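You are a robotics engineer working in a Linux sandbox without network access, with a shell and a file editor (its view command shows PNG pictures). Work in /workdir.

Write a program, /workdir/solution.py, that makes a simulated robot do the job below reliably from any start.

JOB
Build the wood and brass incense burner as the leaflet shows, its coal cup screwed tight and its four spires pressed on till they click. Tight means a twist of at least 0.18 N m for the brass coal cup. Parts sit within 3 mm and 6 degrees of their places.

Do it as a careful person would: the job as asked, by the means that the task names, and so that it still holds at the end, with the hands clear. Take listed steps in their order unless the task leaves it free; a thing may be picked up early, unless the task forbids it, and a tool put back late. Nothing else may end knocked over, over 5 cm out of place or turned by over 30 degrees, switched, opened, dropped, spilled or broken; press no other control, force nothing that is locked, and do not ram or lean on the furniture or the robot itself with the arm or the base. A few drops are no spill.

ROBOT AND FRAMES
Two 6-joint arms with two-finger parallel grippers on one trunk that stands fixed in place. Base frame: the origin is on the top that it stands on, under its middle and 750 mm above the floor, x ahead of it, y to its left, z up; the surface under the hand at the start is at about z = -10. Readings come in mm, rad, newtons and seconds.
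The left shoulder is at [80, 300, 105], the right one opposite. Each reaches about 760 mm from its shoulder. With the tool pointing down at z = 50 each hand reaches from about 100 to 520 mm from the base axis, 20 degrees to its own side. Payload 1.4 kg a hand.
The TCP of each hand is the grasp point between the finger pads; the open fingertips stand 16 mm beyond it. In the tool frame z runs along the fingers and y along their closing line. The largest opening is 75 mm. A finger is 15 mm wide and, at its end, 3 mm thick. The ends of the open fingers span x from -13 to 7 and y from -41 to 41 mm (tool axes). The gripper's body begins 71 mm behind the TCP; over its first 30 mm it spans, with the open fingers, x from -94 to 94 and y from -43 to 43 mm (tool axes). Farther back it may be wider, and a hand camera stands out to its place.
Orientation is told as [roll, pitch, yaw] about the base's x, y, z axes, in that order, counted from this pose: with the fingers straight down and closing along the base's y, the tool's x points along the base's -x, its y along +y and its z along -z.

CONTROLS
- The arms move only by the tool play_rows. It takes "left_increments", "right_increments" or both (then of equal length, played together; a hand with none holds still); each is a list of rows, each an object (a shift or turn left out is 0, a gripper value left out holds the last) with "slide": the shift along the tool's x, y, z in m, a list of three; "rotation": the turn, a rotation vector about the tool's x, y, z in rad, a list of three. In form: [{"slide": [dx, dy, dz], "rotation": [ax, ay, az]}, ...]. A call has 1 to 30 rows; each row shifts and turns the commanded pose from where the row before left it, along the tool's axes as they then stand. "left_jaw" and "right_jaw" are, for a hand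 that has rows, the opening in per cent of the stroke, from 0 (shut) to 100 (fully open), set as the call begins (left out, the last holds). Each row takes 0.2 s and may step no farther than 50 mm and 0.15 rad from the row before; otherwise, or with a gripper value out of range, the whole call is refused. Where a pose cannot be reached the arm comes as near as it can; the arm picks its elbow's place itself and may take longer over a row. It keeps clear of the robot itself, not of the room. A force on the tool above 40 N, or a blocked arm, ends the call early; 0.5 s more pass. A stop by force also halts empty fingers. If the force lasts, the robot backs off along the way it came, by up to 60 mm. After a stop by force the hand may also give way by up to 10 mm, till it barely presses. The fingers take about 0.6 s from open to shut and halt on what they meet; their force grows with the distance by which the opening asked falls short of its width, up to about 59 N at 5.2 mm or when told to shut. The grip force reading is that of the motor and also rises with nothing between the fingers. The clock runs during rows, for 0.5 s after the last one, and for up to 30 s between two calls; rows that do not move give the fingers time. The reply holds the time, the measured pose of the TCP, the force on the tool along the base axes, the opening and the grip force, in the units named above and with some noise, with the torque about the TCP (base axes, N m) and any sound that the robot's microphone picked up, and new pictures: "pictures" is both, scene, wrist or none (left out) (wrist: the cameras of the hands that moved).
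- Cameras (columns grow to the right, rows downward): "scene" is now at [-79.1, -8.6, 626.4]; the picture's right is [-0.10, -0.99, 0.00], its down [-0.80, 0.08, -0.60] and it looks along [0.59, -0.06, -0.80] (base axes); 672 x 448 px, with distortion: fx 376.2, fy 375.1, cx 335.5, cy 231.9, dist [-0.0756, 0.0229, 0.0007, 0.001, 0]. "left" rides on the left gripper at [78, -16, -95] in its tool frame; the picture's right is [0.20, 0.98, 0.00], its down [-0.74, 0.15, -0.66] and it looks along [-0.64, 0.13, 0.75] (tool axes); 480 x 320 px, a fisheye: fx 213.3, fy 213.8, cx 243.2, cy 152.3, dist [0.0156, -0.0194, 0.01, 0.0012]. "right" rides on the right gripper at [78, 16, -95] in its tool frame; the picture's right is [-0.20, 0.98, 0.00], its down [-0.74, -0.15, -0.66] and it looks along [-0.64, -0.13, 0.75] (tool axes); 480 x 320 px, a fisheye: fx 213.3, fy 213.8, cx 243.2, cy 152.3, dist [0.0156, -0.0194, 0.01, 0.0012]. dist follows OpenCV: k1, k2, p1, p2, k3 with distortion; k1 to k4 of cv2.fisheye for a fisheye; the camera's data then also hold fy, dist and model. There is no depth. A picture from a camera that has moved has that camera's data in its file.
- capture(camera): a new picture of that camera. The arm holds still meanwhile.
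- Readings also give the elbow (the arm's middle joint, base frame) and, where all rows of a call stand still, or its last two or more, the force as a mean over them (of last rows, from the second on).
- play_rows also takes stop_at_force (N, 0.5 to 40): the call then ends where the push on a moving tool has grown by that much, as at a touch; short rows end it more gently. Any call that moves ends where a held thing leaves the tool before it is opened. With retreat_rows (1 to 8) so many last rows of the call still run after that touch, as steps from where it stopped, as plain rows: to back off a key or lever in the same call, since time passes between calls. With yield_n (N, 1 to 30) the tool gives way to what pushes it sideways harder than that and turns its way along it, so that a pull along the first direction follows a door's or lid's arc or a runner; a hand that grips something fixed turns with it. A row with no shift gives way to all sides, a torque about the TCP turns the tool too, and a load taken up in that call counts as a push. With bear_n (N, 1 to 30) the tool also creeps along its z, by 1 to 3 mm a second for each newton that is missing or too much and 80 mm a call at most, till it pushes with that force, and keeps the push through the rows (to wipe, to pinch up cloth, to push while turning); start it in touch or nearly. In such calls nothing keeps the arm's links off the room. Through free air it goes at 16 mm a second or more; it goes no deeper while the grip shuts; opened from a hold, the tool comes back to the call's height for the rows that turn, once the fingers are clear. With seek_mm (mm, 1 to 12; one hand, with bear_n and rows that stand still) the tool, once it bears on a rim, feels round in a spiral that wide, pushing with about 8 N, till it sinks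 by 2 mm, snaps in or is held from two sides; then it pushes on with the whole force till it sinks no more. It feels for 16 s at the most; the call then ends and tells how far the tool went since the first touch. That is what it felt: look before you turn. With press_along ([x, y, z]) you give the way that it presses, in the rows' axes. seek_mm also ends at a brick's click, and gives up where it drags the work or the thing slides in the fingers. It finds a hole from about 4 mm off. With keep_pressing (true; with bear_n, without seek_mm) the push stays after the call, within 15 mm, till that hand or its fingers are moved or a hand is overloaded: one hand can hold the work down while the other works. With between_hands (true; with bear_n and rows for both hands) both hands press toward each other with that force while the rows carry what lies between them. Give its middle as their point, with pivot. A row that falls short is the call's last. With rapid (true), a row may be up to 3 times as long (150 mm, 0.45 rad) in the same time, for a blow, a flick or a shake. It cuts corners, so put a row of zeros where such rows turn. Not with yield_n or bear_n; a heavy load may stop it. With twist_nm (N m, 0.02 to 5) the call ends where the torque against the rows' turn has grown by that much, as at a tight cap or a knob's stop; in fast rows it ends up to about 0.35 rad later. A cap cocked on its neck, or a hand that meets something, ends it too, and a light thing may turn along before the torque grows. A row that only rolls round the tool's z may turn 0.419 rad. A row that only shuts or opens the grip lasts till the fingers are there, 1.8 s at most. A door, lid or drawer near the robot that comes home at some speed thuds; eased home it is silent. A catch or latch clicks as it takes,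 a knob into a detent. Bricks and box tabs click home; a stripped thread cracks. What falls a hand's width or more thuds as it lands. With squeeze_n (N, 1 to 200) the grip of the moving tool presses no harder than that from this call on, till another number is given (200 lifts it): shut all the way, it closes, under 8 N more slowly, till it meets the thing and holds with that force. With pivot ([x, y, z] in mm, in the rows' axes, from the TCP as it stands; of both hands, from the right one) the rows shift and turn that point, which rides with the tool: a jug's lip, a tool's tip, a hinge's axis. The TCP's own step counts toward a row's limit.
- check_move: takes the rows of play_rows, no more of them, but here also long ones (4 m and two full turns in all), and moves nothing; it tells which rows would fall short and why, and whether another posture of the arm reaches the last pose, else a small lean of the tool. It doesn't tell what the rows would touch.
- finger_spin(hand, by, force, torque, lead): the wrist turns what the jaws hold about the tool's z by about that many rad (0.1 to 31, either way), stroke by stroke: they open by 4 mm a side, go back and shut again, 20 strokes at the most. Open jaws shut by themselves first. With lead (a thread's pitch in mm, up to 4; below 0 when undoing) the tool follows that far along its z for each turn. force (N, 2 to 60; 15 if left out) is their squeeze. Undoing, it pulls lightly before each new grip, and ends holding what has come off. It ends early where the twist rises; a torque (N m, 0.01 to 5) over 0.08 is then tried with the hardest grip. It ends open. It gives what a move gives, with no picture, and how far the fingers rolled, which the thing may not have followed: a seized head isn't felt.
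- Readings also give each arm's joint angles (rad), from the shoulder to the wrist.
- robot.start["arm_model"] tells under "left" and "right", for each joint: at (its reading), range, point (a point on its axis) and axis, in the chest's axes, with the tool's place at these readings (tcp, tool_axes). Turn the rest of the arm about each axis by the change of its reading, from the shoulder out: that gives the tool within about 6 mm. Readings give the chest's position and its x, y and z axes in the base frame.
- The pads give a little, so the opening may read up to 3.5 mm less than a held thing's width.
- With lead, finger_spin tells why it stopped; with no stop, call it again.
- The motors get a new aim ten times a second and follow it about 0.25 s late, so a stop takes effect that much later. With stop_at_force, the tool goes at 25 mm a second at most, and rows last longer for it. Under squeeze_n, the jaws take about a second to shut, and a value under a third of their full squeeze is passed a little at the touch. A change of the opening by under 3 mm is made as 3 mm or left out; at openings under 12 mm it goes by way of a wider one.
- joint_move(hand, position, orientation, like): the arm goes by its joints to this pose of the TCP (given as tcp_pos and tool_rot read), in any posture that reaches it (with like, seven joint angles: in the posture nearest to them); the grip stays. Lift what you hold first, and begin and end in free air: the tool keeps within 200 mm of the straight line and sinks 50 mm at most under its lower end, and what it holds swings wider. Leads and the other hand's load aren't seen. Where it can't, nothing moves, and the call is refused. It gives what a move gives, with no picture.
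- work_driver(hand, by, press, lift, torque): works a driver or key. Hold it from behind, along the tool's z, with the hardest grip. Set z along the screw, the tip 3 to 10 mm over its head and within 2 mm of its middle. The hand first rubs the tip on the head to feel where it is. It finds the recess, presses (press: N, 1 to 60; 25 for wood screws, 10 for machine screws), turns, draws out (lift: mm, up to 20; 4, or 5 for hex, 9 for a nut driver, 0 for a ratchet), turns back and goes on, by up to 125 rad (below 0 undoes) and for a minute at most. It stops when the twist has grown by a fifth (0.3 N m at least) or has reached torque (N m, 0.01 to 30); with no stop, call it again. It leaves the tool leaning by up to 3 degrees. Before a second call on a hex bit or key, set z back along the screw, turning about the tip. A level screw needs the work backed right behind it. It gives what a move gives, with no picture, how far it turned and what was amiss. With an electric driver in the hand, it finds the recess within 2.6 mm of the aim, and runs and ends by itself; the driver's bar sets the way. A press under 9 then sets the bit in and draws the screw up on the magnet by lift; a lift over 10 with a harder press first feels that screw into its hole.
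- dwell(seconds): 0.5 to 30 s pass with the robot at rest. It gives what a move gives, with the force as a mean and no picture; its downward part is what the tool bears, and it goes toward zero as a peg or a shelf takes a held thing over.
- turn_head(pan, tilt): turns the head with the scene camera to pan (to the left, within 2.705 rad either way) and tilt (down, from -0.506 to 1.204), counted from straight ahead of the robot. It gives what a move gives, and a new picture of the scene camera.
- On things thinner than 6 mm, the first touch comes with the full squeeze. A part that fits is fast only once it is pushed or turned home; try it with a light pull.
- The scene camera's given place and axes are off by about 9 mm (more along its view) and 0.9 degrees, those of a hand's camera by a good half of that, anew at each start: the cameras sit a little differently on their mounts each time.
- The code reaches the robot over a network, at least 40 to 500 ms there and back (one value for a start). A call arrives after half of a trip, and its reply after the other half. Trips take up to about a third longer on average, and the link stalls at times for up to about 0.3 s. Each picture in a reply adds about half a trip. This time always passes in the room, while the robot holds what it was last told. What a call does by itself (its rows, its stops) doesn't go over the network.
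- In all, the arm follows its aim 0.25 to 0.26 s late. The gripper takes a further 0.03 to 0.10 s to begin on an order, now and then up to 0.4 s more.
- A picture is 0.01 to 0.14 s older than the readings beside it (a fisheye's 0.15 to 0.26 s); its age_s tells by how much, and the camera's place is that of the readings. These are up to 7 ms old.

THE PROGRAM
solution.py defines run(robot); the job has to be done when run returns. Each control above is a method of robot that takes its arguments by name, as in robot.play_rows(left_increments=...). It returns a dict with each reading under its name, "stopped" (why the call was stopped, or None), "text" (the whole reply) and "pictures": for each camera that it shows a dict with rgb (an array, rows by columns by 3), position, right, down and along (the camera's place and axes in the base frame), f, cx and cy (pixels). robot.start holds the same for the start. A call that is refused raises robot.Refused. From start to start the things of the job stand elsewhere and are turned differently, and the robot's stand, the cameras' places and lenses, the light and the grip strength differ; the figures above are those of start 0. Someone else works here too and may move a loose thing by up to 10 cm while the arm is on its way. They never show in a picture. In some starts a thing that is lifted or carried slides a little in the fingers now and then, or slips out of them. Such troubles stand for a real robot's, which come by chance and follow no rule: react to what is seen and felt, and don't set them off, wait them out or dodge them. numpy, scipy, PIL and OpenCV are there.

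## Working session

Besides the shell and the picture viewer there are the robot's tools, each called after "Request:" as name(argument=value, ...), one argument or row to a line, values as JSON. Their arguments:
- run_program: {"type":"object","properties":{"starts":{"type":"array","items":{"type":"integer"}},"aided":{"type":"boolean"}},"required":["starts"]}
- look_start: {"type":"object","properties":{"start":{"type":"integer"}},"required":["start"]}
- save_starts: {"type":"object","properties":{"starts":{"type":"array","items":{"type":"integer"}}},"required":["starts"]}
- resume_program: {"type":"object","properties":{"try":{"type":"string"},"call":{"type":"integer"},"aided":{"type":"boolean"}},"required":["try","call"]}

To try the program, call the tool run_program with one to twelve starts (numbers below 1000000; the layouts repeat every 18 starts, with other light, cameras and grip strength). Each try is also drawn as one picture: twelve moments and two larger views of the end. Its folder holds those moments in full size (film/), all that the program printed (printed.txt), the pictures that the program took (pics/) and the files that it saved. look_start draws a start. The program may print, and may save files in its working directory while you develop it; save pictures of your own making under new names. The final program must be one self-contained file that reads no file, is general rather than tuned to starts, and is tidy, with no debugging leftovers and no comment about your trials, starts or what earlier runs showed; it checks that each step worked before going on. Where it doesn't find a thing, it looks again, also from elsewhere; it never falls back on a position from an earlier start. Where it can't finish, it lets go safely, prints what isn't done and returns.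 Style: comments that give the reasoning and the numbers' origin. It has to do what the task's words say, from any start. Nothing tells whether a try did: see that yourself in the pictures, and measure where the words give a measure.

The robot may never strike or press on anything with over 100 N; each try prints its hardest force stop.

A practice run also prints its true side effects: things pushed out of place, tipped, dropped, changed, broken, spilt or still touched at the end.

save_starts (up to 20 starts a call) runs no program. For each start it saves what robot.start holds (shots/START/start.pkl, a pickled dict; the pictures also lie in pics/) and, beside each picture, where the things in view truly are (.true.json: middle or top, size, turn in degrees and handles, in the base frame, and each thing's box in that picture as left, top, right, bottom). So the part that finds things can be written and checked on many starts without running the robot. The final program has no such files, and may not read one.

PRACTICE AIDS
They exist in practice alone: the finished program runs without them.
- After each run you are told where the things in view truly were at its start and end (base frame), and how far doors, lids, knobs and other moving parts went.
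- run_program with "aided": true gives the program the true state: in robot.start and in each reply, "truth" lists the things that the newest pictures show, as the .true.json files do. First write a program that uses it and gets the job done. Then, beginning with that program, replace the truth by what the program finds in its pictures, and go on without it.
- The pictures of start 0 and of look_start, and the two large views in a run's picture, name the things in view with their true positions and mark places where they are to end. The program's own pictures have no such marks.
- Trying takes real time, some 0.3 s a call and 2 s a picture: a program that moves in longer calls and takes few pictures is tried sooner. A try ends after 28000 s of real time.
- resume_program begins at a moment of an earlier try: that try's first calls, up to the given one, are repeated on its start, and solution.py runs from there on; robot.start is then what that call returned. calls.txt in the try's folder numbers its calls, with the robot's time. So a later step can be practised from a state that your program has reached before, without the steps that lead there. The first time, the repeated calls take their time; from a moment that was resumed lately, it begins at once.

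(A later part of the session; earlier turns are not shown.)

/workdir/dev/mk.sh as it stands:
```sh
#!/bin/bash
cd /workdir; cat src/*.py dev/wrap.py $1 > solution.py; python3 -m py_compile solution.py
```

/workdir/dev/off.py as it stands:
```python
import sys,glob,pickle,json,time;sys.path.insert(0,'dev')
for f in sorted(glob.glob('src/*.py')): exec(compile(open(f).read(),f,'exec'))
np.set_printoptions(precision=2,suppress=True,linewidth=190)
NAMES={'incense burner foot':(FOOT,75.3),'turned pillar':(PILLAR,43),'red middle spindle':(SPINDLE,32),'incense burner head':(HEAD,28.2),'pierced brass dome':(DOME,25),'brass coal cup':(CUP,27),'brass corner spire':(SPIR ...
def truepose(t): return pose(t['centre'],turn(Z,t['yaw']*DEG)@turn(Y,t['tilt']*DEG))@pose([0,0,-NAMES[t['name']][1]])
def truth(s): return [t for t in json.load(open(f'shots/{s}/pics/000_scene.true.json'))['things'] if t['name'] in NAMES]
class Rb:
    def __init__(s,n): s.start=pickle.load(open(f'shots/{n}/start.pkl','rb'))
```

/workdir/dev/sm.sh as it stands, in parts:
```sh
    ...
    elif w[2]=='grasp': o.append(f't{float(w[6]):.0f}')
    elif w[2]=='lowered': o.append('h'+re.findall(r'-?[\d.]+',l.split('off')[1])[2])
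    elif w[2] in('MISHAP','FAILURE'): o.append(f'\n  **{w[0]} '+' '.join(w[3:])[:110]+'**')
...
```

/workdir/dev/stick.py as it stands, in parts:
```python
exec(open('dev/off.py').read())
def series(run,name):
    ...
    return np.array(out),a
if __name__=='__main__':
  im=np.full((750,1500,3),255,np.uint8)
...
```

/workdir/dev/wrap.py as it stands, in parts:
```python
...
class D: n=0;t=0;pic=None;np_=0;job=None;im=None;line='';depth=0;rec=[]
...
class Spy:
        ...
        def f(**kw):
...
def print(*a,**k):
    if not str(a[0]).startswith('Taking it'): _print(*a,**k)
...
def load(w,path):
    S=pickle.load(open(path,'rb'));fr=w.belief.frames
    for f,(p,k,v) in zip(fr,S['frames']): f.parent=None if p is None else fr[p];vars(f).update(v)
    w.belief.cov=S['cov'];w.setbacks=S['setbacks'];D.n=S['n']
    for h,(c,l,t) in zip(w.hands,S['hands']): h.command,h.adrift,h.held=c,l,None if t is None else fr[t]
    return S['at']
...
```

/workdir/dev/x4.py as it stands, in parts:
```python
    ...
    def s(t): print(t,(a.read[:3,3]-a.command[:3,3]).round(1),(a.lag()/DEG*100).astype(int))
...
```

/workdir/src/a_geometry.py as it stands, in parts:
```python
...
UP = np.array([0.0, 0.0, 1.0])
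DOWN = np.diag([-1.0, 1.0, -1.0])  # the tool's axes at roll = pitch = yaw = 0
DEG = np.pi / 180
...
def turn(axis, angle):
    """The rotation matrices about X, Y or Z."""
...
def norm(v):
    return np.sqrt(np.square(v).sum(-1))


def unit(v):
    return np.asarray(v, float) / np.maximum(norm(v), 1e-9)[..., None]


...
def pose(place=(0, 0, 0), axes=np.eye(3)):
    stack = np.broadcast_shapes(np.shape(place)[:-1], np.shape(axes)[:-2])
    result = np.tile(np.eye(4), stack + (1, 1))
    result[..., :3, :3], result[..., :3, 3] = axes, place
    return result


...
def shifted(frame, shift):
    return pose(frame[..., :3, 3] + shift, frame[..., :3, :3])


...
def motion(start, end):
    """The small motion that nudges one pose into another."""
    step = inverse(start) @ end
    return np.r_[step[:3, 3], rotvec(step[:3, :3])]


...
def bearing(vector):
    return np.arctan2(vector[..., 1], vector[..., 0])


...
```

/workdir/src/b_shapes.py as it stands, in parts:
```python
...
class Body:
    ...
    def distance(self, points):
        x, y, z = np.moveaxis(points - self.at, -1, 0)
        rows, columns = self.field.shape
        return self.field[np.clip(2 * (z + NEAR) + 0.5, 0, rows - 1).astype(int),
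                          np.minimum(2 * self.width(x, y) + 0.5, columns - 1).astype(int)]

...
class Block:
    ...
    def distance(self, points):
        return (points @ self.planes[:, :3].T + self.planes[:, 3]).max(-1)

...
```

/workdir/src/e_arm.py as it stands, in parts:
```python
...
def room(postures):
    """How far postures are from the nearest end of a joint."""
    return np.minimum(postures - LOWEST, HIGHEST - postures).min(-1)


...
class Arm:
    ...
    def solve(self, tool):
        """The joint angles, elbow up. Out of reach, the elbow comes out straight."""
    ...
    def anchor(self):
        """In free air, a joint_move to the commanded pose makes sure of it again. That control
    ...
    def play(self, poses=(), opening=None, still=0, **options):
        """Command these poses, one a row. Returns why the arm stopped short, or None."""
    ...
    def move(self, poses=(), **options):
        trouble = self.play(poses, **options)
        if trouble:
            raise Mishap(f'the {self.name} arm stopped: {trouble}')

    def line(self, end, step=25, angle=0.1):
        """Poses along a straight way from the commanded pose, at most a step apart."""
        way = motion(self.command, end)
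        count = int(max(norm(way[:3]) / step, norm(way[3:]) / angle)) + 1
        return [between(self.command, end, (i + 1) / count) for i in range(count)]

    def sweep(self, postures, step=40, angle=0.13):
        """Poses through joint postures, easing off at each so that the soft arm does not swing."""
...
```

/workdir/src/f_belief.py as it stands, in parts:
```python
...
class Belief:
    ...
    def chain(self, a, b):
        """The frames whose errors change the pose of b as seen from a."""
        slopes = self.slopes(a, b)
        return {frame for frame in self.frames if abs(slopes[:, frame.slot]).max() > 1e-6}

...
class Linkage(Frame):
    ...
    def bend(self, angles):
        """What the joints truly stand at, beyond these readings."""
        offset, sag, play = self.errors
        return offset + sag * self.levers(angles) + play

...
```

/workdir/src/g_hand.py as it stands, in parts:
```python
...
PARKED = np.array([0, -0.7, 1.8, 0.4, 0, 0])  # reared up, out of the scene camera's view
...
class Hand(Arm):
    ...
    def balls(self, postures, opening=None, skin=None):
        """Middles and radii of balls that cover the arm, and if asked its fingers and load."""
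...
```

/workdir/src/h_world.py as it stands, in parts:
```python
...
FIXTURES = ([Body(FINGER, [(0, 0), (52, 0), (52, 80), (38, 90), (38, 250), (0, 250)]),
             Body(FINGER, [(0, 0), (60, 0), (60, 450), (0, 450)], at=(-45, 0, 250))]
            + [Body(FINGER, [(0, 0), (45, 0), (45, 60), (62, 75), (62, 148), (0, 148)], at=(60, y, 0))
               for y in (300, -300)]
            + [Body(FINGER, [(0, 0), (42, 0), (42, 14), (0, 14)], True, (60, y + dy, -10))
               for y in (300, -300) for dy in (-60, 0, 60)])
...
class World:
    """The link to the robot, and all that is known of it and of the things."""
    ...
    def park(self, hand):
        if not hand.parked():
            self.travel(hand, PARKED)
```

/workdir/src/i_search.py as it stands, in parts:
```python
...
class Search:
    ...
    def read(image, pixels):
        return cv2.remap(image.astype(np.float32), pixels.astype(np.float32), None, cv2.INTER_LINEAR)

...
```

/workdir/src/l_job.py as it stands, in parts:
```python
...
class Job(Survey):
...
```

```bash
cd /workdir && cat dev/x1.py; cat > dev/x5.py <<'E'
def run(robot):
    w=D.job=Job(Spy(robot))
    for hand in w.hands:
        hand.play(hand.sweep([hand.solve(hand.command) + [0, -0.5, 0.1, 0, 0, 0]]));w.park(hand)
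    seed=int(abs(robot.start['left_tcp_pos'][2])*10+abs(robot.start['right_wrist_force'][0])*1000);rng=np.random.default_rng(seed);out=[]
    h=w.hands[0]
    def gap(T,op):
        q=h.solve(T);m,r=h.balls(q-h.linkage.bend(q),op)
        G=np.array([f.distance(m)-r for f in FIXTURES]);return G[...,9:].min((0,-1))
    for op in (75,27):
        h.move(h.sweep([np.array([-.3,0.2,1.5,1.0,0,0])]),opening=op,still=5);h.anchor()
        n=0
        while n<450:
            t=rng.normal(0,25*DEG,2)
            T=pose(rng.uniform([-40,-260,0],[300,520,190]),Rotation.from_rotvec([*t,0]).as_matrix()@turn(Z,rng.uniform(0,7))@DOWN)
            q=h.solve(T)
            if room(q)<.05 or not 42<gap(T,op)<55: continue
            a=np.arange(16)*np.pi/8;d=np.c_[np.cos(a),np.sin(a),0*a];d=d[gap(shifted(T,10*d),op).argmin()]
            Ts=shifted(T,np.arange(26)[:,None]*2.5*d)
            if room(h.solve(Ts)).min()<.03: continue
            q0=h.solve(h.command);q1=h.solve(shifted(T,60*unit(T[:3,3]*[1,1,0]-[-50,150,0])+40*UP))
            if room(q1)<0.01: continue
            P=[h.command,*h.chain(np.linspace(q0,q1,5)[1:])[-1],*Ts]
            rows=[motion(a,b) for a,b in zip(P,P[1:])];n+=1
            try: r=robot.check_move(left_increments=[{'slide':(s[:3]/1e3).tolist(),'rotation':s[3:].tolist()} for s in rows])
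            except robot.Refused as e: out.append((op,None,str(e)));continue
            out.append((op,np.array(P[1:]),r['text']))
    w.park(h)
    pickle.dump(out,open('cm.pkl','wb'));print(out[0][2][:600])
E
dev/mk.sh dev/x5.py
```

```text
import numpy as np
def run(robot):
    def go(n=1,**k):
        r=robot.play_rows(right_increments=[{}]*n,**k)
        print(k,r['right_grip_width'],r['right_grasp_force'],[(*map(int,t['centre']),t['tilt']) for t in r['truth'] if t['name']=='turned pillar'])
    STEPS
```

Request:
run_program(
  starts=[0,4],
  aided=true,
)

```text
start 0: the program ran to its end; ended at 174 s after 912 calls; force stops 0; side effects: none; picture: runs/038_start0/film.png
truly, at the start (base frame, mm): incense burner foot middle [413.0, -102.0, 66.0], turned -170.0 degrees; turned pillar middle [277.0, 87.0, 42.0], turned -111.0 degrees; turned pillar middle [258.0, 39.0, 42.0], turned -111.0 degrees; turned pillar middle [229.0, 106.0, 42.0], turned -111.0 degrees; turned pillar middle [210.0, 58.0, 42.0], turned -111.0 degrees; red middle spindle middle [366.0, 84.0, 22.0], turned -139.0 degrees; incense burner head middle [461.0, -376.0, 18.0], turned 179.0 degrees; pierced brass dome middle [296.0, -210.0, 15.0], turned -116.0 degrees; brass coal cup middle [469.0, -571.0, 17.0], turned -158.0 degrees; brass corner spire middle [430.0, 195.0, -2.0], turned 36.0 degrees; brass corner spire middle [381.0, 141.0, -2.0], turned -1.0 degrees; brass corner spire middle [352.0, 25.0, -2.0], turned 36.0 degrees; brass corner spire middle [261.0, -52.0, -2.0], turned -51.0 degrees; pillar holder middle [244.0, 73.0, 0.0], turned -111.0 degrees; leaflet middle [639.0, -33.0, 123.0], turned -94.0 degrees; tin of brass polish middle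 [703.0, -534.0, 4.0], turned -75.0 degrees
truly, at the end (base frame, mm): incense burner foot middle [413.0, -102.0, 66.0], turned -170.0 degrees; turned pillar middle [277.0, 87.0, 42.0], turned -111.0 degrees; turned pillar middle [258.0, 39.0, 42.0], turned -111.0 degrees; turned pillar middle [229.0, 106.0, 42.0], turned -111.0 degrees; turned pillar middle [210.0, 58.0, 42.0], turned -111.0 degrees; red middle spindle middle [366.0, 84.0, 22.0], turned -139.0 degrees; incense burner head middle [461.0, -376.0, 18.0], turned 179.0 degrees; pierced brass dome middle [296.0, -210.0, 15.0], turned -116.0 degrees; brass coal cup middle [469.0, -571.0, 17.0], turned -158.0 degrees; brass corner spire middle [430.0, 195.0, -2.0], turned 36.0 degrees; brass corner spire middle [381.0, 141.0, -2.0], turned -1.0 degrees; brass corner spire middle [352.0, 25.0, -2.0], turned 36.0 degrees; brass corner spire middle [261.0, -52.0, -2.0], turned -51.0 degrees
every row is in reach

start 4: the program ran to its end; ended at 142 s after 912 calls; force stops 0; side effects: none; picture: runs/038_start4/film.png
truly, at the start (base frame, mm): incense burner foot middle [284.0, -118.0, 68.0], turned 11.0 degrees; turned pillar middle [373.0, 164.0, 44.0], turned -90.0 degrees; turned pillar middle [373.0, 112.0, 44.0], turned -90.0 degrees; turned pillar middle [321.0, 164.0, 44.0], turned -90.0 degrees; turned pillar middle [321.0, 112.0, 44.0], turned -90.0 degrees; red middle spindle middle [359.0, 292.0, 24.0], turned -28.0 degrees; incense burner head middle [249.0, -399.0, 20.0], turned -147.0 degrees; pierced brass dome middle [513.0, -202.0, 17.0], turned 109.0 degrees; brass coal cup middle [522.0, -103.0, 19.0], turned 49.0 degrees; brass corner spire middle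 [335.0, -11.0, 0.0], turned -158.0 degrees; brass corner spire middle [323.0, 239.0, 0.0], turned 90.0 degrees; brass corner spire middle [158.0, 38.0, 0.0], turned 113.0 degrees; brass corner spire middle [310.0, 316.0, 0.0], turned 32.0 degrees; pillar holder middle [347.0, 138.0, 2.0], turned -90.0 degrees; leaflet middle [597.0, 206.0, 125.0], turned -107.0 degrees; tin of brass polish middle [647.0, -496.0, 6.0], turned -84.0 degrees
truly, at the end (base frame, mm): incense burner foot middle [284.0, -118.0, 68.0], turned 11.0 degrees; turned pillar middle [373.0, 164.0, 44.0], turned -90.0 degrees; turned pillar middle [373.0, 112.0, 44.0], turned -90.0 degrees; turned pillar middle [321.0, 164.0, 44.0], turned -90.0 degrees; turned pillar middle [321.0, 112.0, 44.0], turned -90.0 degrees; red middle spindle middle [359.0, 292.0, 24.0], turned -28.0 degrees; incense burner head middle [249.0, -399.0, 20.0], turned -147.0 degrees; pierced brass dome middle [513.0, -202.0, 17.0], turned 109.0 degrees; brass coal cup middle [522.0, -103.0, 19.0], turned 49.0 degrees; brass corner spire middle [335.0, -11.0, 0.0], turned -158.0 degrees; brass corner spire middle [323.0, 239.0, 0.0], turned 90.0 degrees; brass corner spire middle [158.0, 38.0, 0.0], turned 113.0 degrees; brass corner spire middle [310.0, 316.0, 0.0], turned 32.0 degrees
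every row is in reach
```

```bash
cd /workdir && cat > dev/sc2.py <<'E'
exec(open('dev/off.py').read());import re,collections
w=World(Rb(4));h=w.hands[0]
o=sum([pickle.load(open(f,'rb')) for f in glob.glob('runs/038*/cm.pkl')],[])
if __name__=='__main__':
  for k,v in collections.Counter(re.sub(r'(#, )+','#,',re.sub(r'-?[\d.]+','#',t))[:200] for n,q,t in o).most_common(8): print(v,k)
  print([t for n,q,t in o if 'body' in t][:3])
E
python3 dev/sc2.py
```

```text
1694 every row is in reach
64 left hand would fall short: row #,# (row #: the arm would meet the robot's body; short by # mm and # rad; no clear posture reaches the last pose from here; it does with the tool turned by [#,#] rad ab
27 left hand would fall short: row #,# (row #: the arm would meet the robot's body; short by # mm and # rad; no clear posture reaches the last pose from here)
11 left hand would fall short: row # (row #: the arm would meet the robot's body; short by # mm and # rad; no clear posture reaches the last pose from here; it does with the tool turned by [#,#] rad abou
2 left hand would fall short: row #,# (row #: the arm would meet the other arm; short by # mm and # rad; no clear posture reaches the last pose from here; it does with the tool turned by [#,#] rad about
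1 left hand would fall short: row #,# (row #: the arm would meet the other arm; short by # mm and # rad; no clear posture reaches the last pose from here)
1 left hand would fall short: row #,# (row #: the arm would meet the robot's body; short by # mm and # rad; another posture of the arm reaches the last pose)
["left hand would fall short: row 27, 28, 29, 30 (row 27: the arm would meet the robot's body; short by 4.0 mm and 0.0 rad; no clear posture reaches the last pose from here; it does with the tool turned by [-0.175, 0.192, -0.052] rad about the base axes)", "left hand would fall short: row 29, 30 (row 29: the arm would meet the robot's body; short by 4.0 mm and 0.0 rad; no clear posture reaches the last pose from here; it does with the tool turned by [-0.227, 0.122, -0.035] rad about the base axes)", "left hand would fall short: row 16, 17, 18, 19, 20, 21, 22, 23, 24, 25, 26, 27, 28, 29, 30 (row 16: the arm would meet the robot's body; short by 5.0 mm and 0.0 rad; no clear posture reaches the last pose from here)"]
```

```bash
cd /workdir && cat > dev/sc2.py <<'E'
exec(open('dev/off.py').read());import re,collections
w=World(Rb(4));h=w.hands[0]
o=sum([pickle.load(open(f,'rb')) for f in glob.glob('runs/038*/cm.pkl')],[])
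def G(T,op):
    q=h.solve(T);m,r=h.balls(q-h.linkage.bend(q),op)
    g=np.array([f.distance(m)-r for f in FIXTURES]);g[...,:9]=999;return g,m
free=[];edge=[]
for op,P,t in o:
    if 'in reach' in t: free+=[(op,P[-1]),(op,P[-5]),(op,P[-9])]
    else:
        k,s=re.search(r'\(row (\d+).*?short by (\S+)',t).groups();k=int(k)-1
        if k>5: edge.append((op,P[k],float(s),'other' in t,unit(P[k,:3,3]-P[k-1,:3,3])))
if __name__=='__main__':
  b=len(h.cover);R=[]
  for op,T,s,ot,d in edge:
    g,m=G(T,op);i,j=np.unravel_index(g.argmin(),g.shape);R.append((i,j-b,op,round(g.min()),s,ot,*m[j].round(),*(m[b-1]).round()))
  R=np.array(sorted(R),float);print(R[::2].astype(int))
  F=collections.defaultdict(list)
  for op,T in free[::3]:
    g,m=G(T,op);i,j=np.unravel_index(g.argmin(),g.shape);F[int(i),'cam' if j==b-1 else 'fing' if j>=b else 'body'].append(g.min())
  for k in sorted(F): print(k,len(F[k]),np.percentile(F[k],[0,10,50,90]).round())
E
python3 dev/sc2.py
```

```text
[[   0  -15   27   -9    3    0   41   31  128  163  118   82]
 [   0   -1   27    0    4    0   79   -2   29   79   -2   29]
 [   0   54   27   -6    3    0   55    1   73  180   13   16]
 [   0   54   75   -1    3    0   51   32   77  152  129   99]
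 [   0   57   27   -7    5    0   46  -27   79   64   63  108]
 [   0   62   75   -5    5    0   57  -12   81  197   36   98]
 [   2  -13   27   -2    4    0  137  328  104  278  256  137]
 [   2  -13   75   12    5    0  119  224  126  117   81  200]
 [   2   -7   27   -4    5    0  139  290   99  160  174  112]
 [   2   -6   27   -2    6    0  107  233  147  165  287  106]
 [   2   -4   27   -4    3    0    5  357  129   98  387  131]
 [   2   -4   27   -2    4    0  137  272  139  134  176  125]
 [   2   -4   27    4    3    0  143  270  124   94  190  152]
 [   2   -4   27   16    4    0  121  221  153   57  149  169]
 [   2   -1   27  -14    3    0   30  368  113   30  368  113]
 [   2   -1   27  -13    5    0   70  374   75   70  374   75]
 [   2   -1   27   -8    4    0  138  322  131  138  322  131]
 [   2   -1   27   -6    5    0  112  364  115  112  364  115]
 [   2   -1   27   -4    4    0   41  382   88   41  382   88]
 [   2   -1   27    2    3    0  112  374  103  112  374  103]
 [   2   -1   27    8    3    0  143  347   85  143  347   85]
 [   2   -1   75  -14    5    0   92  234   96   92  234   96]
 [   2   -1   75  -12    5    0   87  372  130   87  372  130]
 [   2   -1   75   -2    3    0  135  272   59  135  272   59]
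 [   2   -1   75    2    4    0  149  286   78  149  286   78]
 [   2    2   75   33    5    0  117  378   84   86  331  213]
 [   2   53   27   -2    4    0  127  279  101  145  205  171]
 [   2   53   75    2    4    0   75  371  119  125  361  223]
 [   2   57   75   -4    4    0  127  289  121  169  362  178]
 [   2   58   75    0    4    0  132  289   81  199  174  167]
 [   2   58   75    8    5    0  141  313  113  261  248  193]
 [   2   58   75   14    5    0   63  387  127  101  519  206]
 [   2   60   75    3    3    0   85  372  112  170  418  193]
 [   2   61   75   -3    3    0  124  328  125  136  267  217]
 [   2   61   75    3    5    0  130  269  109   90  167   90]
 [   2   61   75    6    3    0  119  248  112   73  170  177]
 [   2   61   75   27    4    0   53  400  100  162  381  119]
 [   2   62   75   15    4    0   82  386  105   30  514  160]
 [   2   65   75   -7    5    0   39  363  129  -37  370  190]
 [   2   65   75   11    4    0   50  383  104  -25  403  163]
 [   3  -13   27    1    3    1  103 -227  133  183  -90  102]
 [   3   50   75   -6    3    1   73 -238  151  175 -134  111]
 [   3   54   27   22    5    0  118 -227  136   57 -104  121]
 [   4  -15   75   25    4    0  119  187   48  232  260  128]
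 [   4   -1   27   28    4    0   52  170   50   52  170   50]
 [   6   -1   75    3    4    0   33  413   31   33  413   31]
 [   6    0   75   20    5    0   37  414   23   66  477  152]
 [   6    1   75   14    4    0   95  417   10  183  469  111]
 [   6    5   75   19    4    0   91  398   24  -18  426   96]
 [   6   21   27   10    3    0   23  416    6  -46  423  105]
 [   6   45   27   29    5    0   54  430   26  121  435  112]
 [   9    3   75   31    5    0  104 -201   37   53 -148  154]
 [   9    5   75    6    5    0  105 -199   11  130  -70   37]]
(0, 'body') 43 [-26. -18. -12.  46.]
(0, 'cam') 50 [-20. -17. -10.  11.]
(0, 'fing') 11 [-17. -15.  -7.  13.]
(1, 'body') 962 [-28.  46.  46.  47.]
(2, 'body') 502 [-13.  46.  50.  51.]
(2, 'cam') 81 [-20. -14.  -3.  40.]
(2, 'fing') 20 [-9. -5. 14. 41.]
(3, 'body') 1 [41. 41. 41. 41.]
(3, 'cam') 2 [-10.  -9.  -7.  -5.]
(3, 'fing') 1 [-9. -9. -9. -9.]
(4, 'body') 2 [-17. -12.   9.  29.]
(4, 'cam') 4 [24. 25. 32. 39.]
(4, 'fing') 6 [ 7. 12. 21. 31.]
(6, 'fing') 5 [ 9. 14. 27. 44.]
(9, 'fing') 4 [ 3.  8. 25. 35.]
```

```bash
cd /workdir && grep -n "def distance" -A14 src/b_shapes.py | head -50; cat > dev/x5.py <<'E'
def run(robot):
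    w=D.job=Job(Spy(robot))
    for hand in w.hands:
        hand.play(hand.sweep([hand.solve(hand.command) + [0, -0.5, 0.1, 0, 0, 0]]));w.park(hand)
    seed=int(abs(robot.start['left_tcp_pos'][2])*10+abs(robot.start['right_wrist_force'][0])*1000);rng=np.random.default_rng(seed);out=[]
    h=w.hands[0];AX=np.array([[60,300],[0,0],[60,-300]])
    for op in (75,27):
        h.move(h.sweep([np.array([-.3,0.2,1.5,1.0,0,0])]),opening=op,still=5);h.anchor()
        n=0
        while n<600:
            t=rng.normal(0,25*DEG,2)
            T=pose(rng.uniform([-40,-300,0],[300,520,90 if rng.random()<.6 else 200]),Rotation.from_rotvec([*t,0]).as_matrix()@turn(Z,rng.uniform(0,7))@DOWN)
            q=h.solve(T)
            if room(q)<.05 or abs(q[0])>2: continue
            m,r=h.balls(q,op);g=(norm(m[:,None,:2]-AX)-r[:,None]);g[:9]=999;j,i=np.unravel_index(g.argmin(),g.shape)
            if not 85<g.min()<110 or i==2 and rng.random()<.5: continue
            d=unit(np.r_[AX[i]-m[j,:2],0])
            Ts=shifted(T,np.arange(26)[:,None]*3.5*d)
            ok=np.cumprod(room(h.solve(Ts))>.02).astype(bool)
            if ok.sum()<14: continue
            Ts=Ts[ok]
            q0=h.solve(h.command);q1=h.solve(shifted(T,-30*d+40*UP))
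            if room(q1)<0.01: continue
            P=[h.command,*h.chain(np.linspace(q0,q1,5)[1:])[-1],*Ts]
            rows=[motion(a,b) for a,b in zip(P,P[1:])];n+=1
            try: r=robot.check_move(left_increments=[{'slide':(s[:3]/1e3).tolist(),'rotation':s[3:].tolist()} for s in rows])
            except robot.Refused as e: continue
            out.append((op,np.array(P[1:]),r['text']))
    w.park(h)
    pickle.dump(out,open('cm.pkl','wb'))
E
dev/mk.sh dev/x5.py
```

```text
81:    def distance(self, points):
82-        x, y, z = np.moveaxis(points - self.at, -1, 0)
83-        rows, columns = self.field.shape
84-        return self.field[np.clip(2 * (z + NEAR) + 0.5, 0, rows - 1).astype(int),
85-                          np.minimum(2 * self.width(x, y) + 0.5, columns - 1).astype(int)]
86-
87-    def trace(self, eye, rays):
88-        """How far each ray from the eye goes before it meets this body."""
89-        depth = np.full(len(rays), np.inf)
90-        near = norm(np.cross(rays, self.middle - eye)) < self.extent
91-        if not near.any():
92-            return depth
93-        (ex, ey, ez), (x, y, z) = eye - self.at, rays[near].T[:, :, None]
94-        nr, nz = self.normal.T
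95-        rest = (self.normal * self.start).sum(1) - nz * ez
--
158:    def distance(self, points):
159-        return (points @ self.planes[:, :3].T + self.planes[:, 3]).max(-1)
160-
161-    def trace(self, eye, rays):
162-        slope = rays @ self.planes[:, :3].T + 1e-12
163-        t = -(self.planes[:, :3] @ eye + self.planes[:, 3]) / slope
164-        enter, leave = np.where(slope < 0, t, 0).max(1), np.where(slope > 0, t, np.inf).min(1)
165-        return np.where(enter < leave, enter, np.inf)
166-
167-
168-# A finger's cross-sections from the tip back, fitted to the hand cameras' pictures:
169-# z, rear x, front x, and the inner and outer y counted from the pad.
170-FINGER_SECTIONS = [(16, -5.6, 5.3, 0.15, 2.75), (3.9, -16.6, 5.3, 0.15, 5.0),
171-                   (-11, -30.5, 5.3, 1.0, 7.65), (-42, -58.5, 5.6, 2.9, 20.4),
172-                   (-66, -80, 6, 3, 26)]
```

Request:
run_program(
  starts=[0,4],
  aided=true,
)

```text
start 0: the program ran to its end; ended at 223 s after 1212 calls; force stops 0; side effects: none; picture: runs/039_start0/film.png
truly, at the start (base frame, mm): incense burner foot middle [413.0, -102.0, 66.0], turned -170.0 degrees; turned pillar middle [277.0, 87.0, 42.0], turned -111.0 degrees; turned pillar middle [258.0, 39.0, 42.0], turned -111.0 degrees; turned pillar middle [229.0, 106.0, 42.0], turned -111.0 degrees; turned pillar middle [210.0, 58.0, 42.0], turned -111.0 degrees; red middle spindle middle [366.0, 84.0, 22.0], turned -139.0 degrees; incense burner head middle [461.0, -376.0, 18.0], turned 179.0 degrees; pierced brass dome middle [296.0, -210.0, 15.0], turned -116.0 degrees; brass coal cup middle [469.0, -571.0, 17.0], turned -158.0 degrees; brass corner spire middle [430.0, 195.0, -2.0], turned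 36.0 degrees; brass corner spire middle [381.0, 141.0, -2.0], turned -1.0 degrees; brass corner spire middle [352.0, 25.0, -2.0], turned 36.0 degrees; brass corner spire middle [261.0, -52.0, -2.0], turned -51.0 degrees; pillar holder middle [244.0, 73.0, 0.0], turned -111.0 degrees; leaflet middle [639.0, -33.0, 123.0], turned -94.0 degrees; tin of brass polish middle [703.0, -534.0, 4.0], turned -75.0 degrees
truly, at the end (base frame, mm): incense burner foot middle [413.0, -102.0, 66.0], turned -170.0 degrees; turned pillar middle [277.0, 87.0, 42.0], turned -111.0 degrees; turned pillar middle [258.0, 39.0, 42.0], turned -111.0 degrees; turned pillar middle [229.0, 106.0, 42.0], turned -111.0 degrees; turned pillar middle [210.0, 58.0, 42.0], turned -111.0 degrees; red middle spindle middle [366.0, 84.0, 22.0], turned -139.0 degrees; incense burner head middle [461.0, -376.0, 18.0], turned 179.0 degrees; pierced brass dome middle [296.0, -210.0, 15.0], turned -116.0 degrees; brass coal cup middle [469.0, -571.0, 17.0], turned -158.0 degrees; brass corner spire middle [430.0, 195.0, -2.0], turned 36.0 degrees; brass corner spire middle [381.0, 141.0, -2.0], turned -1.0 degrees; brass corner spire middle [352.0, 25.0, -2.0], turned 36.0 degrees; brass corner spire middle [261.0, -52.0, -2.0], turned -51.0 degrees

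start 4: the program ran to its end; ended at 179 s after 1212 calls; force stops 0; side effects: none; picture: runs/039_start4/film.png
truly, at the start (base frame, mm): incense burner foot middle [284.0, -118.0, 68.0], turned 11.0 degrees; turned pillar middle [373.0, 164.0, 44.0], turned -90.0 degrees; turned pillar middle [373.0, 112.0, 44.0], turned -90.0 degrees; turned pillar middle [321.0, 164.0, 44.0], turned -90.0 degrees; turned pillar middle [321.0, 112.0, 44.0], turned -90.0 degrees; red middle spindle middle [359.0, 292.0, 24.0], turned -28.0 degrees; incense burner head middle [249.0, -399.0, 20.0], turned -147.0 degrees; pierced brass dome middle [513.0, -202.0, 17.0], turned 109.0 degrees; brass coal cup middle [522.0, -103.0, 19.0], turned 49.0 degrees; brass corner spire middle [335.0, -11.0, 0.0], turned -158.0 degrees; brass corner spire middle [323.0, 239.0, 0.0], turned 90.0 degrees; brass corner spire middle [158.0, 38.0, 0.0], turned 113.0 degrees; brass corner spire middle [310.0, 316.0, 0.0], turned 32.0 degrees; pillar holder middle [347.0, 138.0, 2.0], turned -90.0 degrees; leaflet middle [597.0, 206.0, 125.0], turned -107.0 degrees; tin of brass polish middle [647.0, -496.0, 6.0], turned -84.0 degrees
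truly, at the end (base frame, mm): incense burner foot middle [284.0, -118.0, 68.0], turned 11.0 degrees; turned pillar middle [373.0, 164.0, 44.0], turned -90.0 degrees; turned pillar middle [373.0, 112.0, 44.0], turned -90.0 degrees; turned pillar middle [321.0, 164.0, 44.0], turned -90.0 degrees; turned pillar middle [321.0, 112.0, 44.0], turned -90.0 degrees; red middle spindle middle [359.0, 292.0, 24.0], turned -28.0 degrees; incense burner head middle [249.0, -399.0, 20.0], turned -147.0 degrees; pierced brass dome middle [513.0, -202.0, 17.0], turned 109.0 degrees; brass coal cup middle [522.0, -103.0, 19.0], turned 49.0 degrees; brass corner spire middle [335.0, -11.0, 0.0], turned -158.0 degrees; brass corner spire middle [323.0, 239.0, 0.0], turned 90.0 degrees; brass corner spire middle [158.0, 38.0, 0.0], turned 113.0 degrees; brass corner spire middle [310.0, 316.0, 0.0], turned 32.0 degrees
```

```bash
cd /workdir && cat > dev/sc2.py <<'E'
exec(open('dev/off.py').read());import re,collections
w=World(Rb(4));h=w.hands[0]
o=sum([pickle.load(open(f,'rb')) for f in glob.glob('runs/03[89]*/cm.pkl')],[])
free=[];edge=[]
for op,P,t in o:
    if 'in reach' in t: free+=[(op,P[-1])]
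    elif 'meet' in t:
        k,s=re.search(r'\(row (\d+).*?short by (\S+)',t).groups();k=int(k)-1
        if k>5 and float(s)<8: edge.append((op,P[k],float(s),'other' in t))
def balls(T,op):
    q=h.solve(T);return (q,*h.balls(q-h.linkage.bend(q),op))
if __name__=='__main__':
  print(len(free),len(edge),sum(e[3] for e in edge))
  import PIL.Image,PIL.ImageDraw
  b=len(h.cover);AX=np.array([[60,300],[0,0],[60,-300]])
  im=np.full((900,1500,3),255,np.uint8)
  for op,T,s,ot in edge:
    q,m,r=balls(T,op);g=norm(m[:,None,:2]-AX)-r[:,None];g[:9]=999
    g[:,[0,2]]+=np.maximum(m[:,2:]-150,0);j,i=np.unravel_index(g.argmin(),g.shape)
    v=m[j]-[*AX[i],0];a=bearing(v)-(q[0] if i==0 else 0);d=norm(v[:2])-r[j]+s
    c=(0,0,255) if j==b-1 else (255,0,0) if j<b else (0,160,0) if op>50 else (0,200,200)
    cv2.circle(im,(int(250+500*i+2*d*np.cos(a)),int(220-2*d*np.sin(a))),2,c,-1)
    cv2.circle(im,(int(100+500*i+3*d),int(880-1.6*v[2])),2,c,-1)
  for i in range(3):
    for R in (40,60,80): cv2.circle(im,(250+500*i,220),2*R,(180,180,180));cv2.line(im,(100+500*i+3*R,450),(100+500*i+3*R,890),(180,180,180))
    for z in range(0,260,50): cv2.line(im,(100+500*i,int(880-1.6*z)),(450+500*i,int(880-1.6*z)),(180,180,180))
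  cv2.imwrite('v/a.png',im)
E
python3 dev/sc2.py
```

```text
2238 1832 68
```

View /workdir/v/a.png

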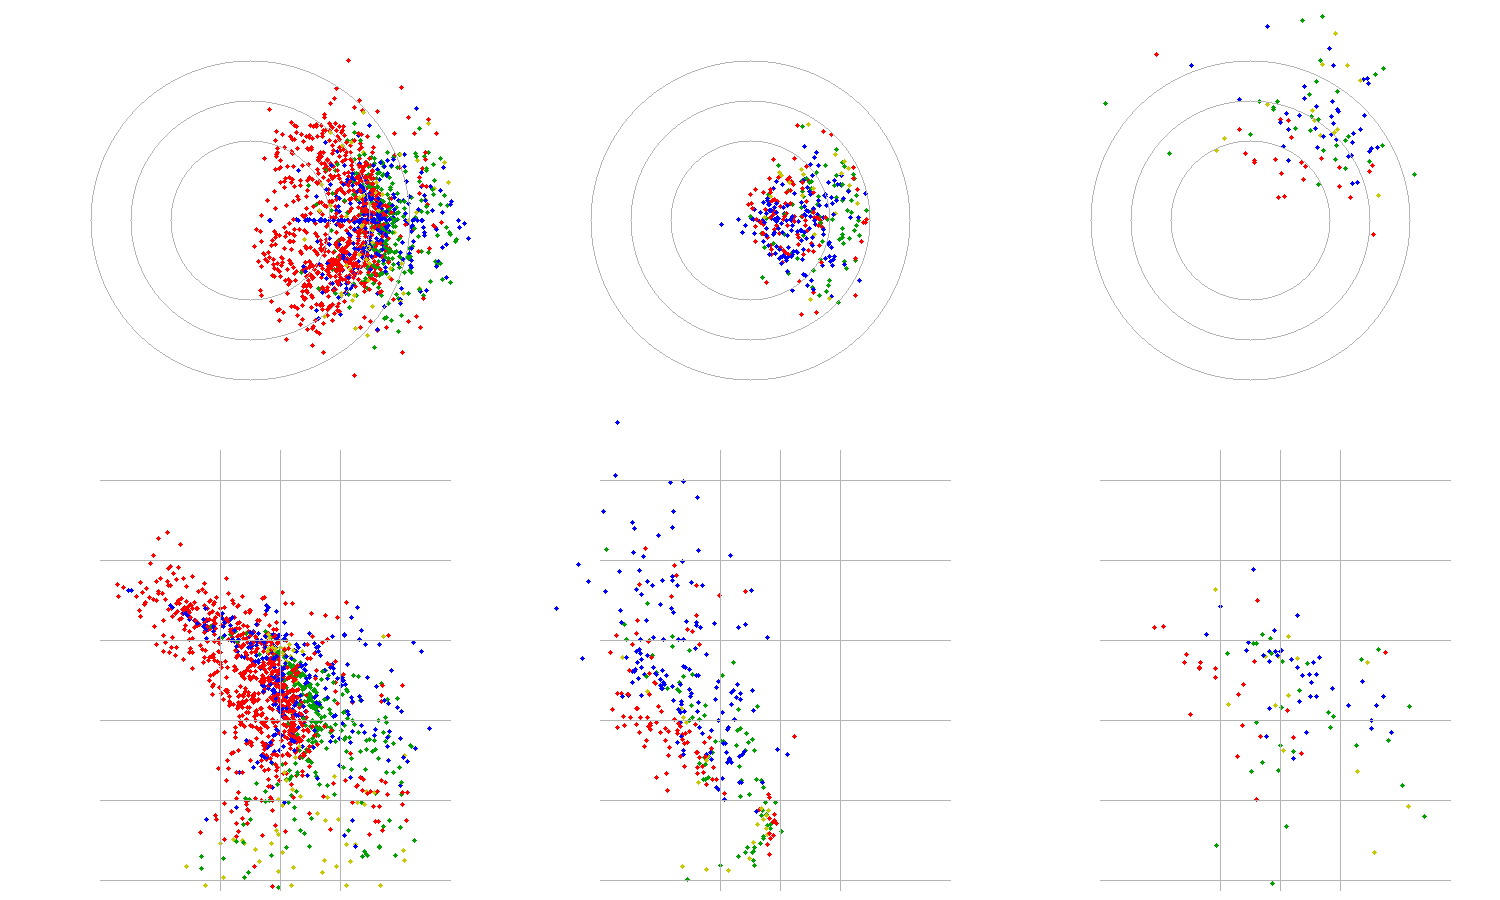

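```bash
cd /workdir && cat > dev/sc3.py <<'E'
__name__='x';exec(open('dev/sc2.py').read())
from scipy.optimize import least_squares
E=[e for e in edge];rng=np.random.default_rng(int(sys.argv[1]))
T=np.array([e[1] for e in E]+[f[1] for f in free]);OP=np.array([e[0] for e in E]+[f[0] for f in free]);S=np.array([-e[2] for e in E]);ne=len(E)
Q=h.solve(T);CH=h.chain(Q)
FR=[np.broadcast_to(pose(),T.shape),np.broadcast_to(pose([60,300,0]),T.shape),CH[0],CH[1]]
FO=[None,pose([60,-300,0]),*w.hands[1].chain(PARKED)[:2]]
# hand: side(0,+1,-1) x y z r ; body: frame x y z r
Hs=[0,0,0,0,1,-1,1,-1,1,-1];H=np.array([[78,-16,-95,20],[-44,0,-125,35],[-44,25,-85,30],[-44,-25,-85,30],[0,0,8,8],[0,0,8,8],[-10,15,-60,20],[-10,-15,-60,20],[-70,15,-60,20],[-70,-15,-60,20]],float)
Bf=[0,0,0,0,0,0,1,1,1,2,2,2];B=np.array([[0,0,30,50],[0,0,90,25],[0,0,130,25],[0,0,170,25],[0,0,210,25],[0,0,260,25],[0,70,10,45],[0,-70,10,45],[0,0,20,45],[20,0,0,45],[20,25,0,40],[20,-25,0,40]],float)
def ev(H,B,jac=False):
    P=H[None,:,:3]+np.outer(OP/2,Hs)[...,None]*[0,1,0];Pw=np.einsum('nij,nkj->nki',T[:,:3,:3],P)+T[:,None,:3,3]
    F=np.stack([FR[f] for f in Bf],1);far=(T[:,1,3]<-60)
    F=F.copy()
    for m,f in enumerate(Bf):
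        if f: F[far,m]=FO[f]
    Bw=np.einsum('nmij,mj->nmi',F[...,:3,:3],B[:,:3])+F[...,:3,3]
    V=Pw[:,:,None]-Bw[:,None];d=norm(V);g=(d-H[:,3,None]-B[:,3]).reshape(len(T),-1);a=g.argmin(1);n=np.arange(len(T));k,m=np.divmod(a,len(B));g=g[n,a]
    r=np.r_[g[:ne]-S,np.minimum(g[ne:]+3,0)]
    if not jac: return r,k,m,Pw,Bw
    u=unit(V[n,k,m]);J=np.zeros((len(T),len(H)+len(B),4))
    J[n,k,:3]=np.einsum('ni,nij->nj',u,T[:,:3,:3]);J[n,k,3]=-1;J[n,len(H)+m,:3]=-np.einsum('ni,nij->nj',u,F[n,m,:3,:3]);J[n,len(H)+m,3]=-1
    J[ne:][r[ne:]==0]=0;return r,J.reshape(len(T),-1)
def cost(r): return np.log1p((r/2)**2).mean()
def opt(H,B,it):
    lam=3
    for _ in range(it):
        r,J=ev(H,B,True);W=1/(1+(r/2)**2);x=np.linalg.solve(J.T@(J*W[:,None])+lam*np.eye(J.shape[1]),-J.T@(W*r)).reshape(-1,4)*1.5
        H2,B2=H+x[:len(H)],B+x[len(H):]
        if cost(ev(H2,B2)[0])<cost(r): H,B=H2,B2;lam=max(lam/2,.02)
        else: lam*=5
    return H,B
H,B=opt(H,B,40)
for it in range(45):
    r,k,m,Pw,Bw=ev(H,B);c=cost(r);keep=(H,B,list(Hs),list(Bf))
    n=rng.choice(len(r),p=np.minimum(abs(r),8)**2/(np.minimum(abs(r),8)**2).sum())
    if rng.random()<.5: H=np.vstack([H,H[k[n]]+np.r_[rng.normal(0,10,3),-8]]);Hs.append(Hs[k[n]])
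    else: B=np.vstack([B,B[m[n]]+np.r_[rng.normal(0,10,3),-8]]);Bf.append(Bf[m[n]])
    H,B=opt(H,B,18)
    if cost(ev(H,B)[0])>c*.97: H,B,Hs,Bf=keep
H,B=opt(H,B,40)
r,k,m,_,_=ev(H,B);print(cost(r),np.percentile(r[:ne],[0,1,5,25,75,95,99,100]),np.sort(r[ne:])[:5])
for i in np.argsort(Hs): print('H',Hs[i],H[i].round(),(k[:ne]==i).sum())
for i in np.argsort(Bf): print('B',Bf[i],B[i].round(),(m[:ne]==i).sum())
E
export OMP_NUM_THREADS=1; (timeout 500 python3 dev/sc3.py 0 > v/s0.txt &  timeout 500 python3 dev/sc3.py 1 > v/s1.txt; wait); paste v/s0.txt v/s1.txt
```

```text
0.46631746262910656 [-23.97 -12.41  -5.8   -1.63   2.02   8.48  20.39  45.38] [-16.34 -14.18 -12.92 -11.71  -9.14]	0.4852113289683061 [-20.53 -11.81  -5.87  -1.65   2.07   9.66  20.91  43.25] [-19.73 -17.81 -16.14 -14.97 -12.53]
H -1 [ -9.   4. -56.  32.] 172	H -1 [ -9.   4. -57.  29.] 173
H -1 [-2.  2.  7. 12.] 178	H -1 [-2.  2.  7.  8.] 180
H -1 [-82. -13. -65.  18.] 171	H -1 [-82. -12. -65.  14.] 169
H 0 [ 98. -45. -65. -17.] 96	H 0 [ 97. -22. -70. -10.] 215
H 0 [-61.  -4. -87.  39.] 38	H 0 [-60.  -2. -88.  36.] 45
H 0 [-19.   2. -75.  43.] 81	H 0 [-19.   2. -75.  39.] 77
H 0 [  85.  -17. -110.   16.] 516	H 0 [  84.  -17. -111.   13.] 530
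H 0 [ -45.    0. -165.   31.] 39	H 0 [ -45.    0. -169.   27.] 36
H 0 [ 94.   4. -32. -26.] 66	H 1 [ -7.   5. -61.  21.] 144
H 0 [116. -19. -60. -24.] 69	H 1 [-5. -7. -6. 15.] 141
H 1 [ -6.   7. -61.  22.] 140	H 1 [-79.  11. -63.  15.] 122
H 1 [-6. -6. -7. 19.] 142	B 0 [-1.  1. 33. 57.] 196
H 1 [-78.  11. -63.  19.] 124	B 0 [ 3.  1. 83. 35.] 121
B 0 [ 4.  0. 34. 50.] 196	B 0 [ -3.   1. 126.  19.] 21
B 0 [ 2.  1. 83. 32.] 120	B 0 [-47.   3. 156.  44.] 5
B 0 [ -7.   1. 128.  18.] 22	B 0 [ -6.  -1. 209.  12.] 0
B 0 [-44.   2. 150.  39.] 5	B 0 [ -8.  -4. 262.  13.] 0
B 0 [-10.   1. 211.  12.] 0	B 1 [ 1. 69. 40. 48.] 307
B 0 [-10.  -5. 262.  12.] 0	B 1 [  5. -72.  41.  45.] 131
B 0 [11. -3. 26. 37.] 0	B 1 [-2.  4. 53. 51.] 27
B 1 [ 1. 69. 40. 44.] 308	B 2 [20. -1. -1. 53.] 723
B 1 [  3. -71.  42.  43.] 130	B 2 [15. 19.  1. 41.] 45
B 1 [-1.  3. 53. 48.] 27	B 2 [  3. -46. -10.  32.] 12
B 2 [ 8.  8.  3. 50.] 112	B 2 [10.  3.  3. 51.] 0
B 2 [18. -0. -1. 50.] 749	B 2 [ 9.  2. 13. 54.] 193
B 2 [  7. -19.  -3.  42.] 48	B 2 [ 16. -17.  55.  21.] 51
B 2 [12. -3. 25. 40.] 115	
```

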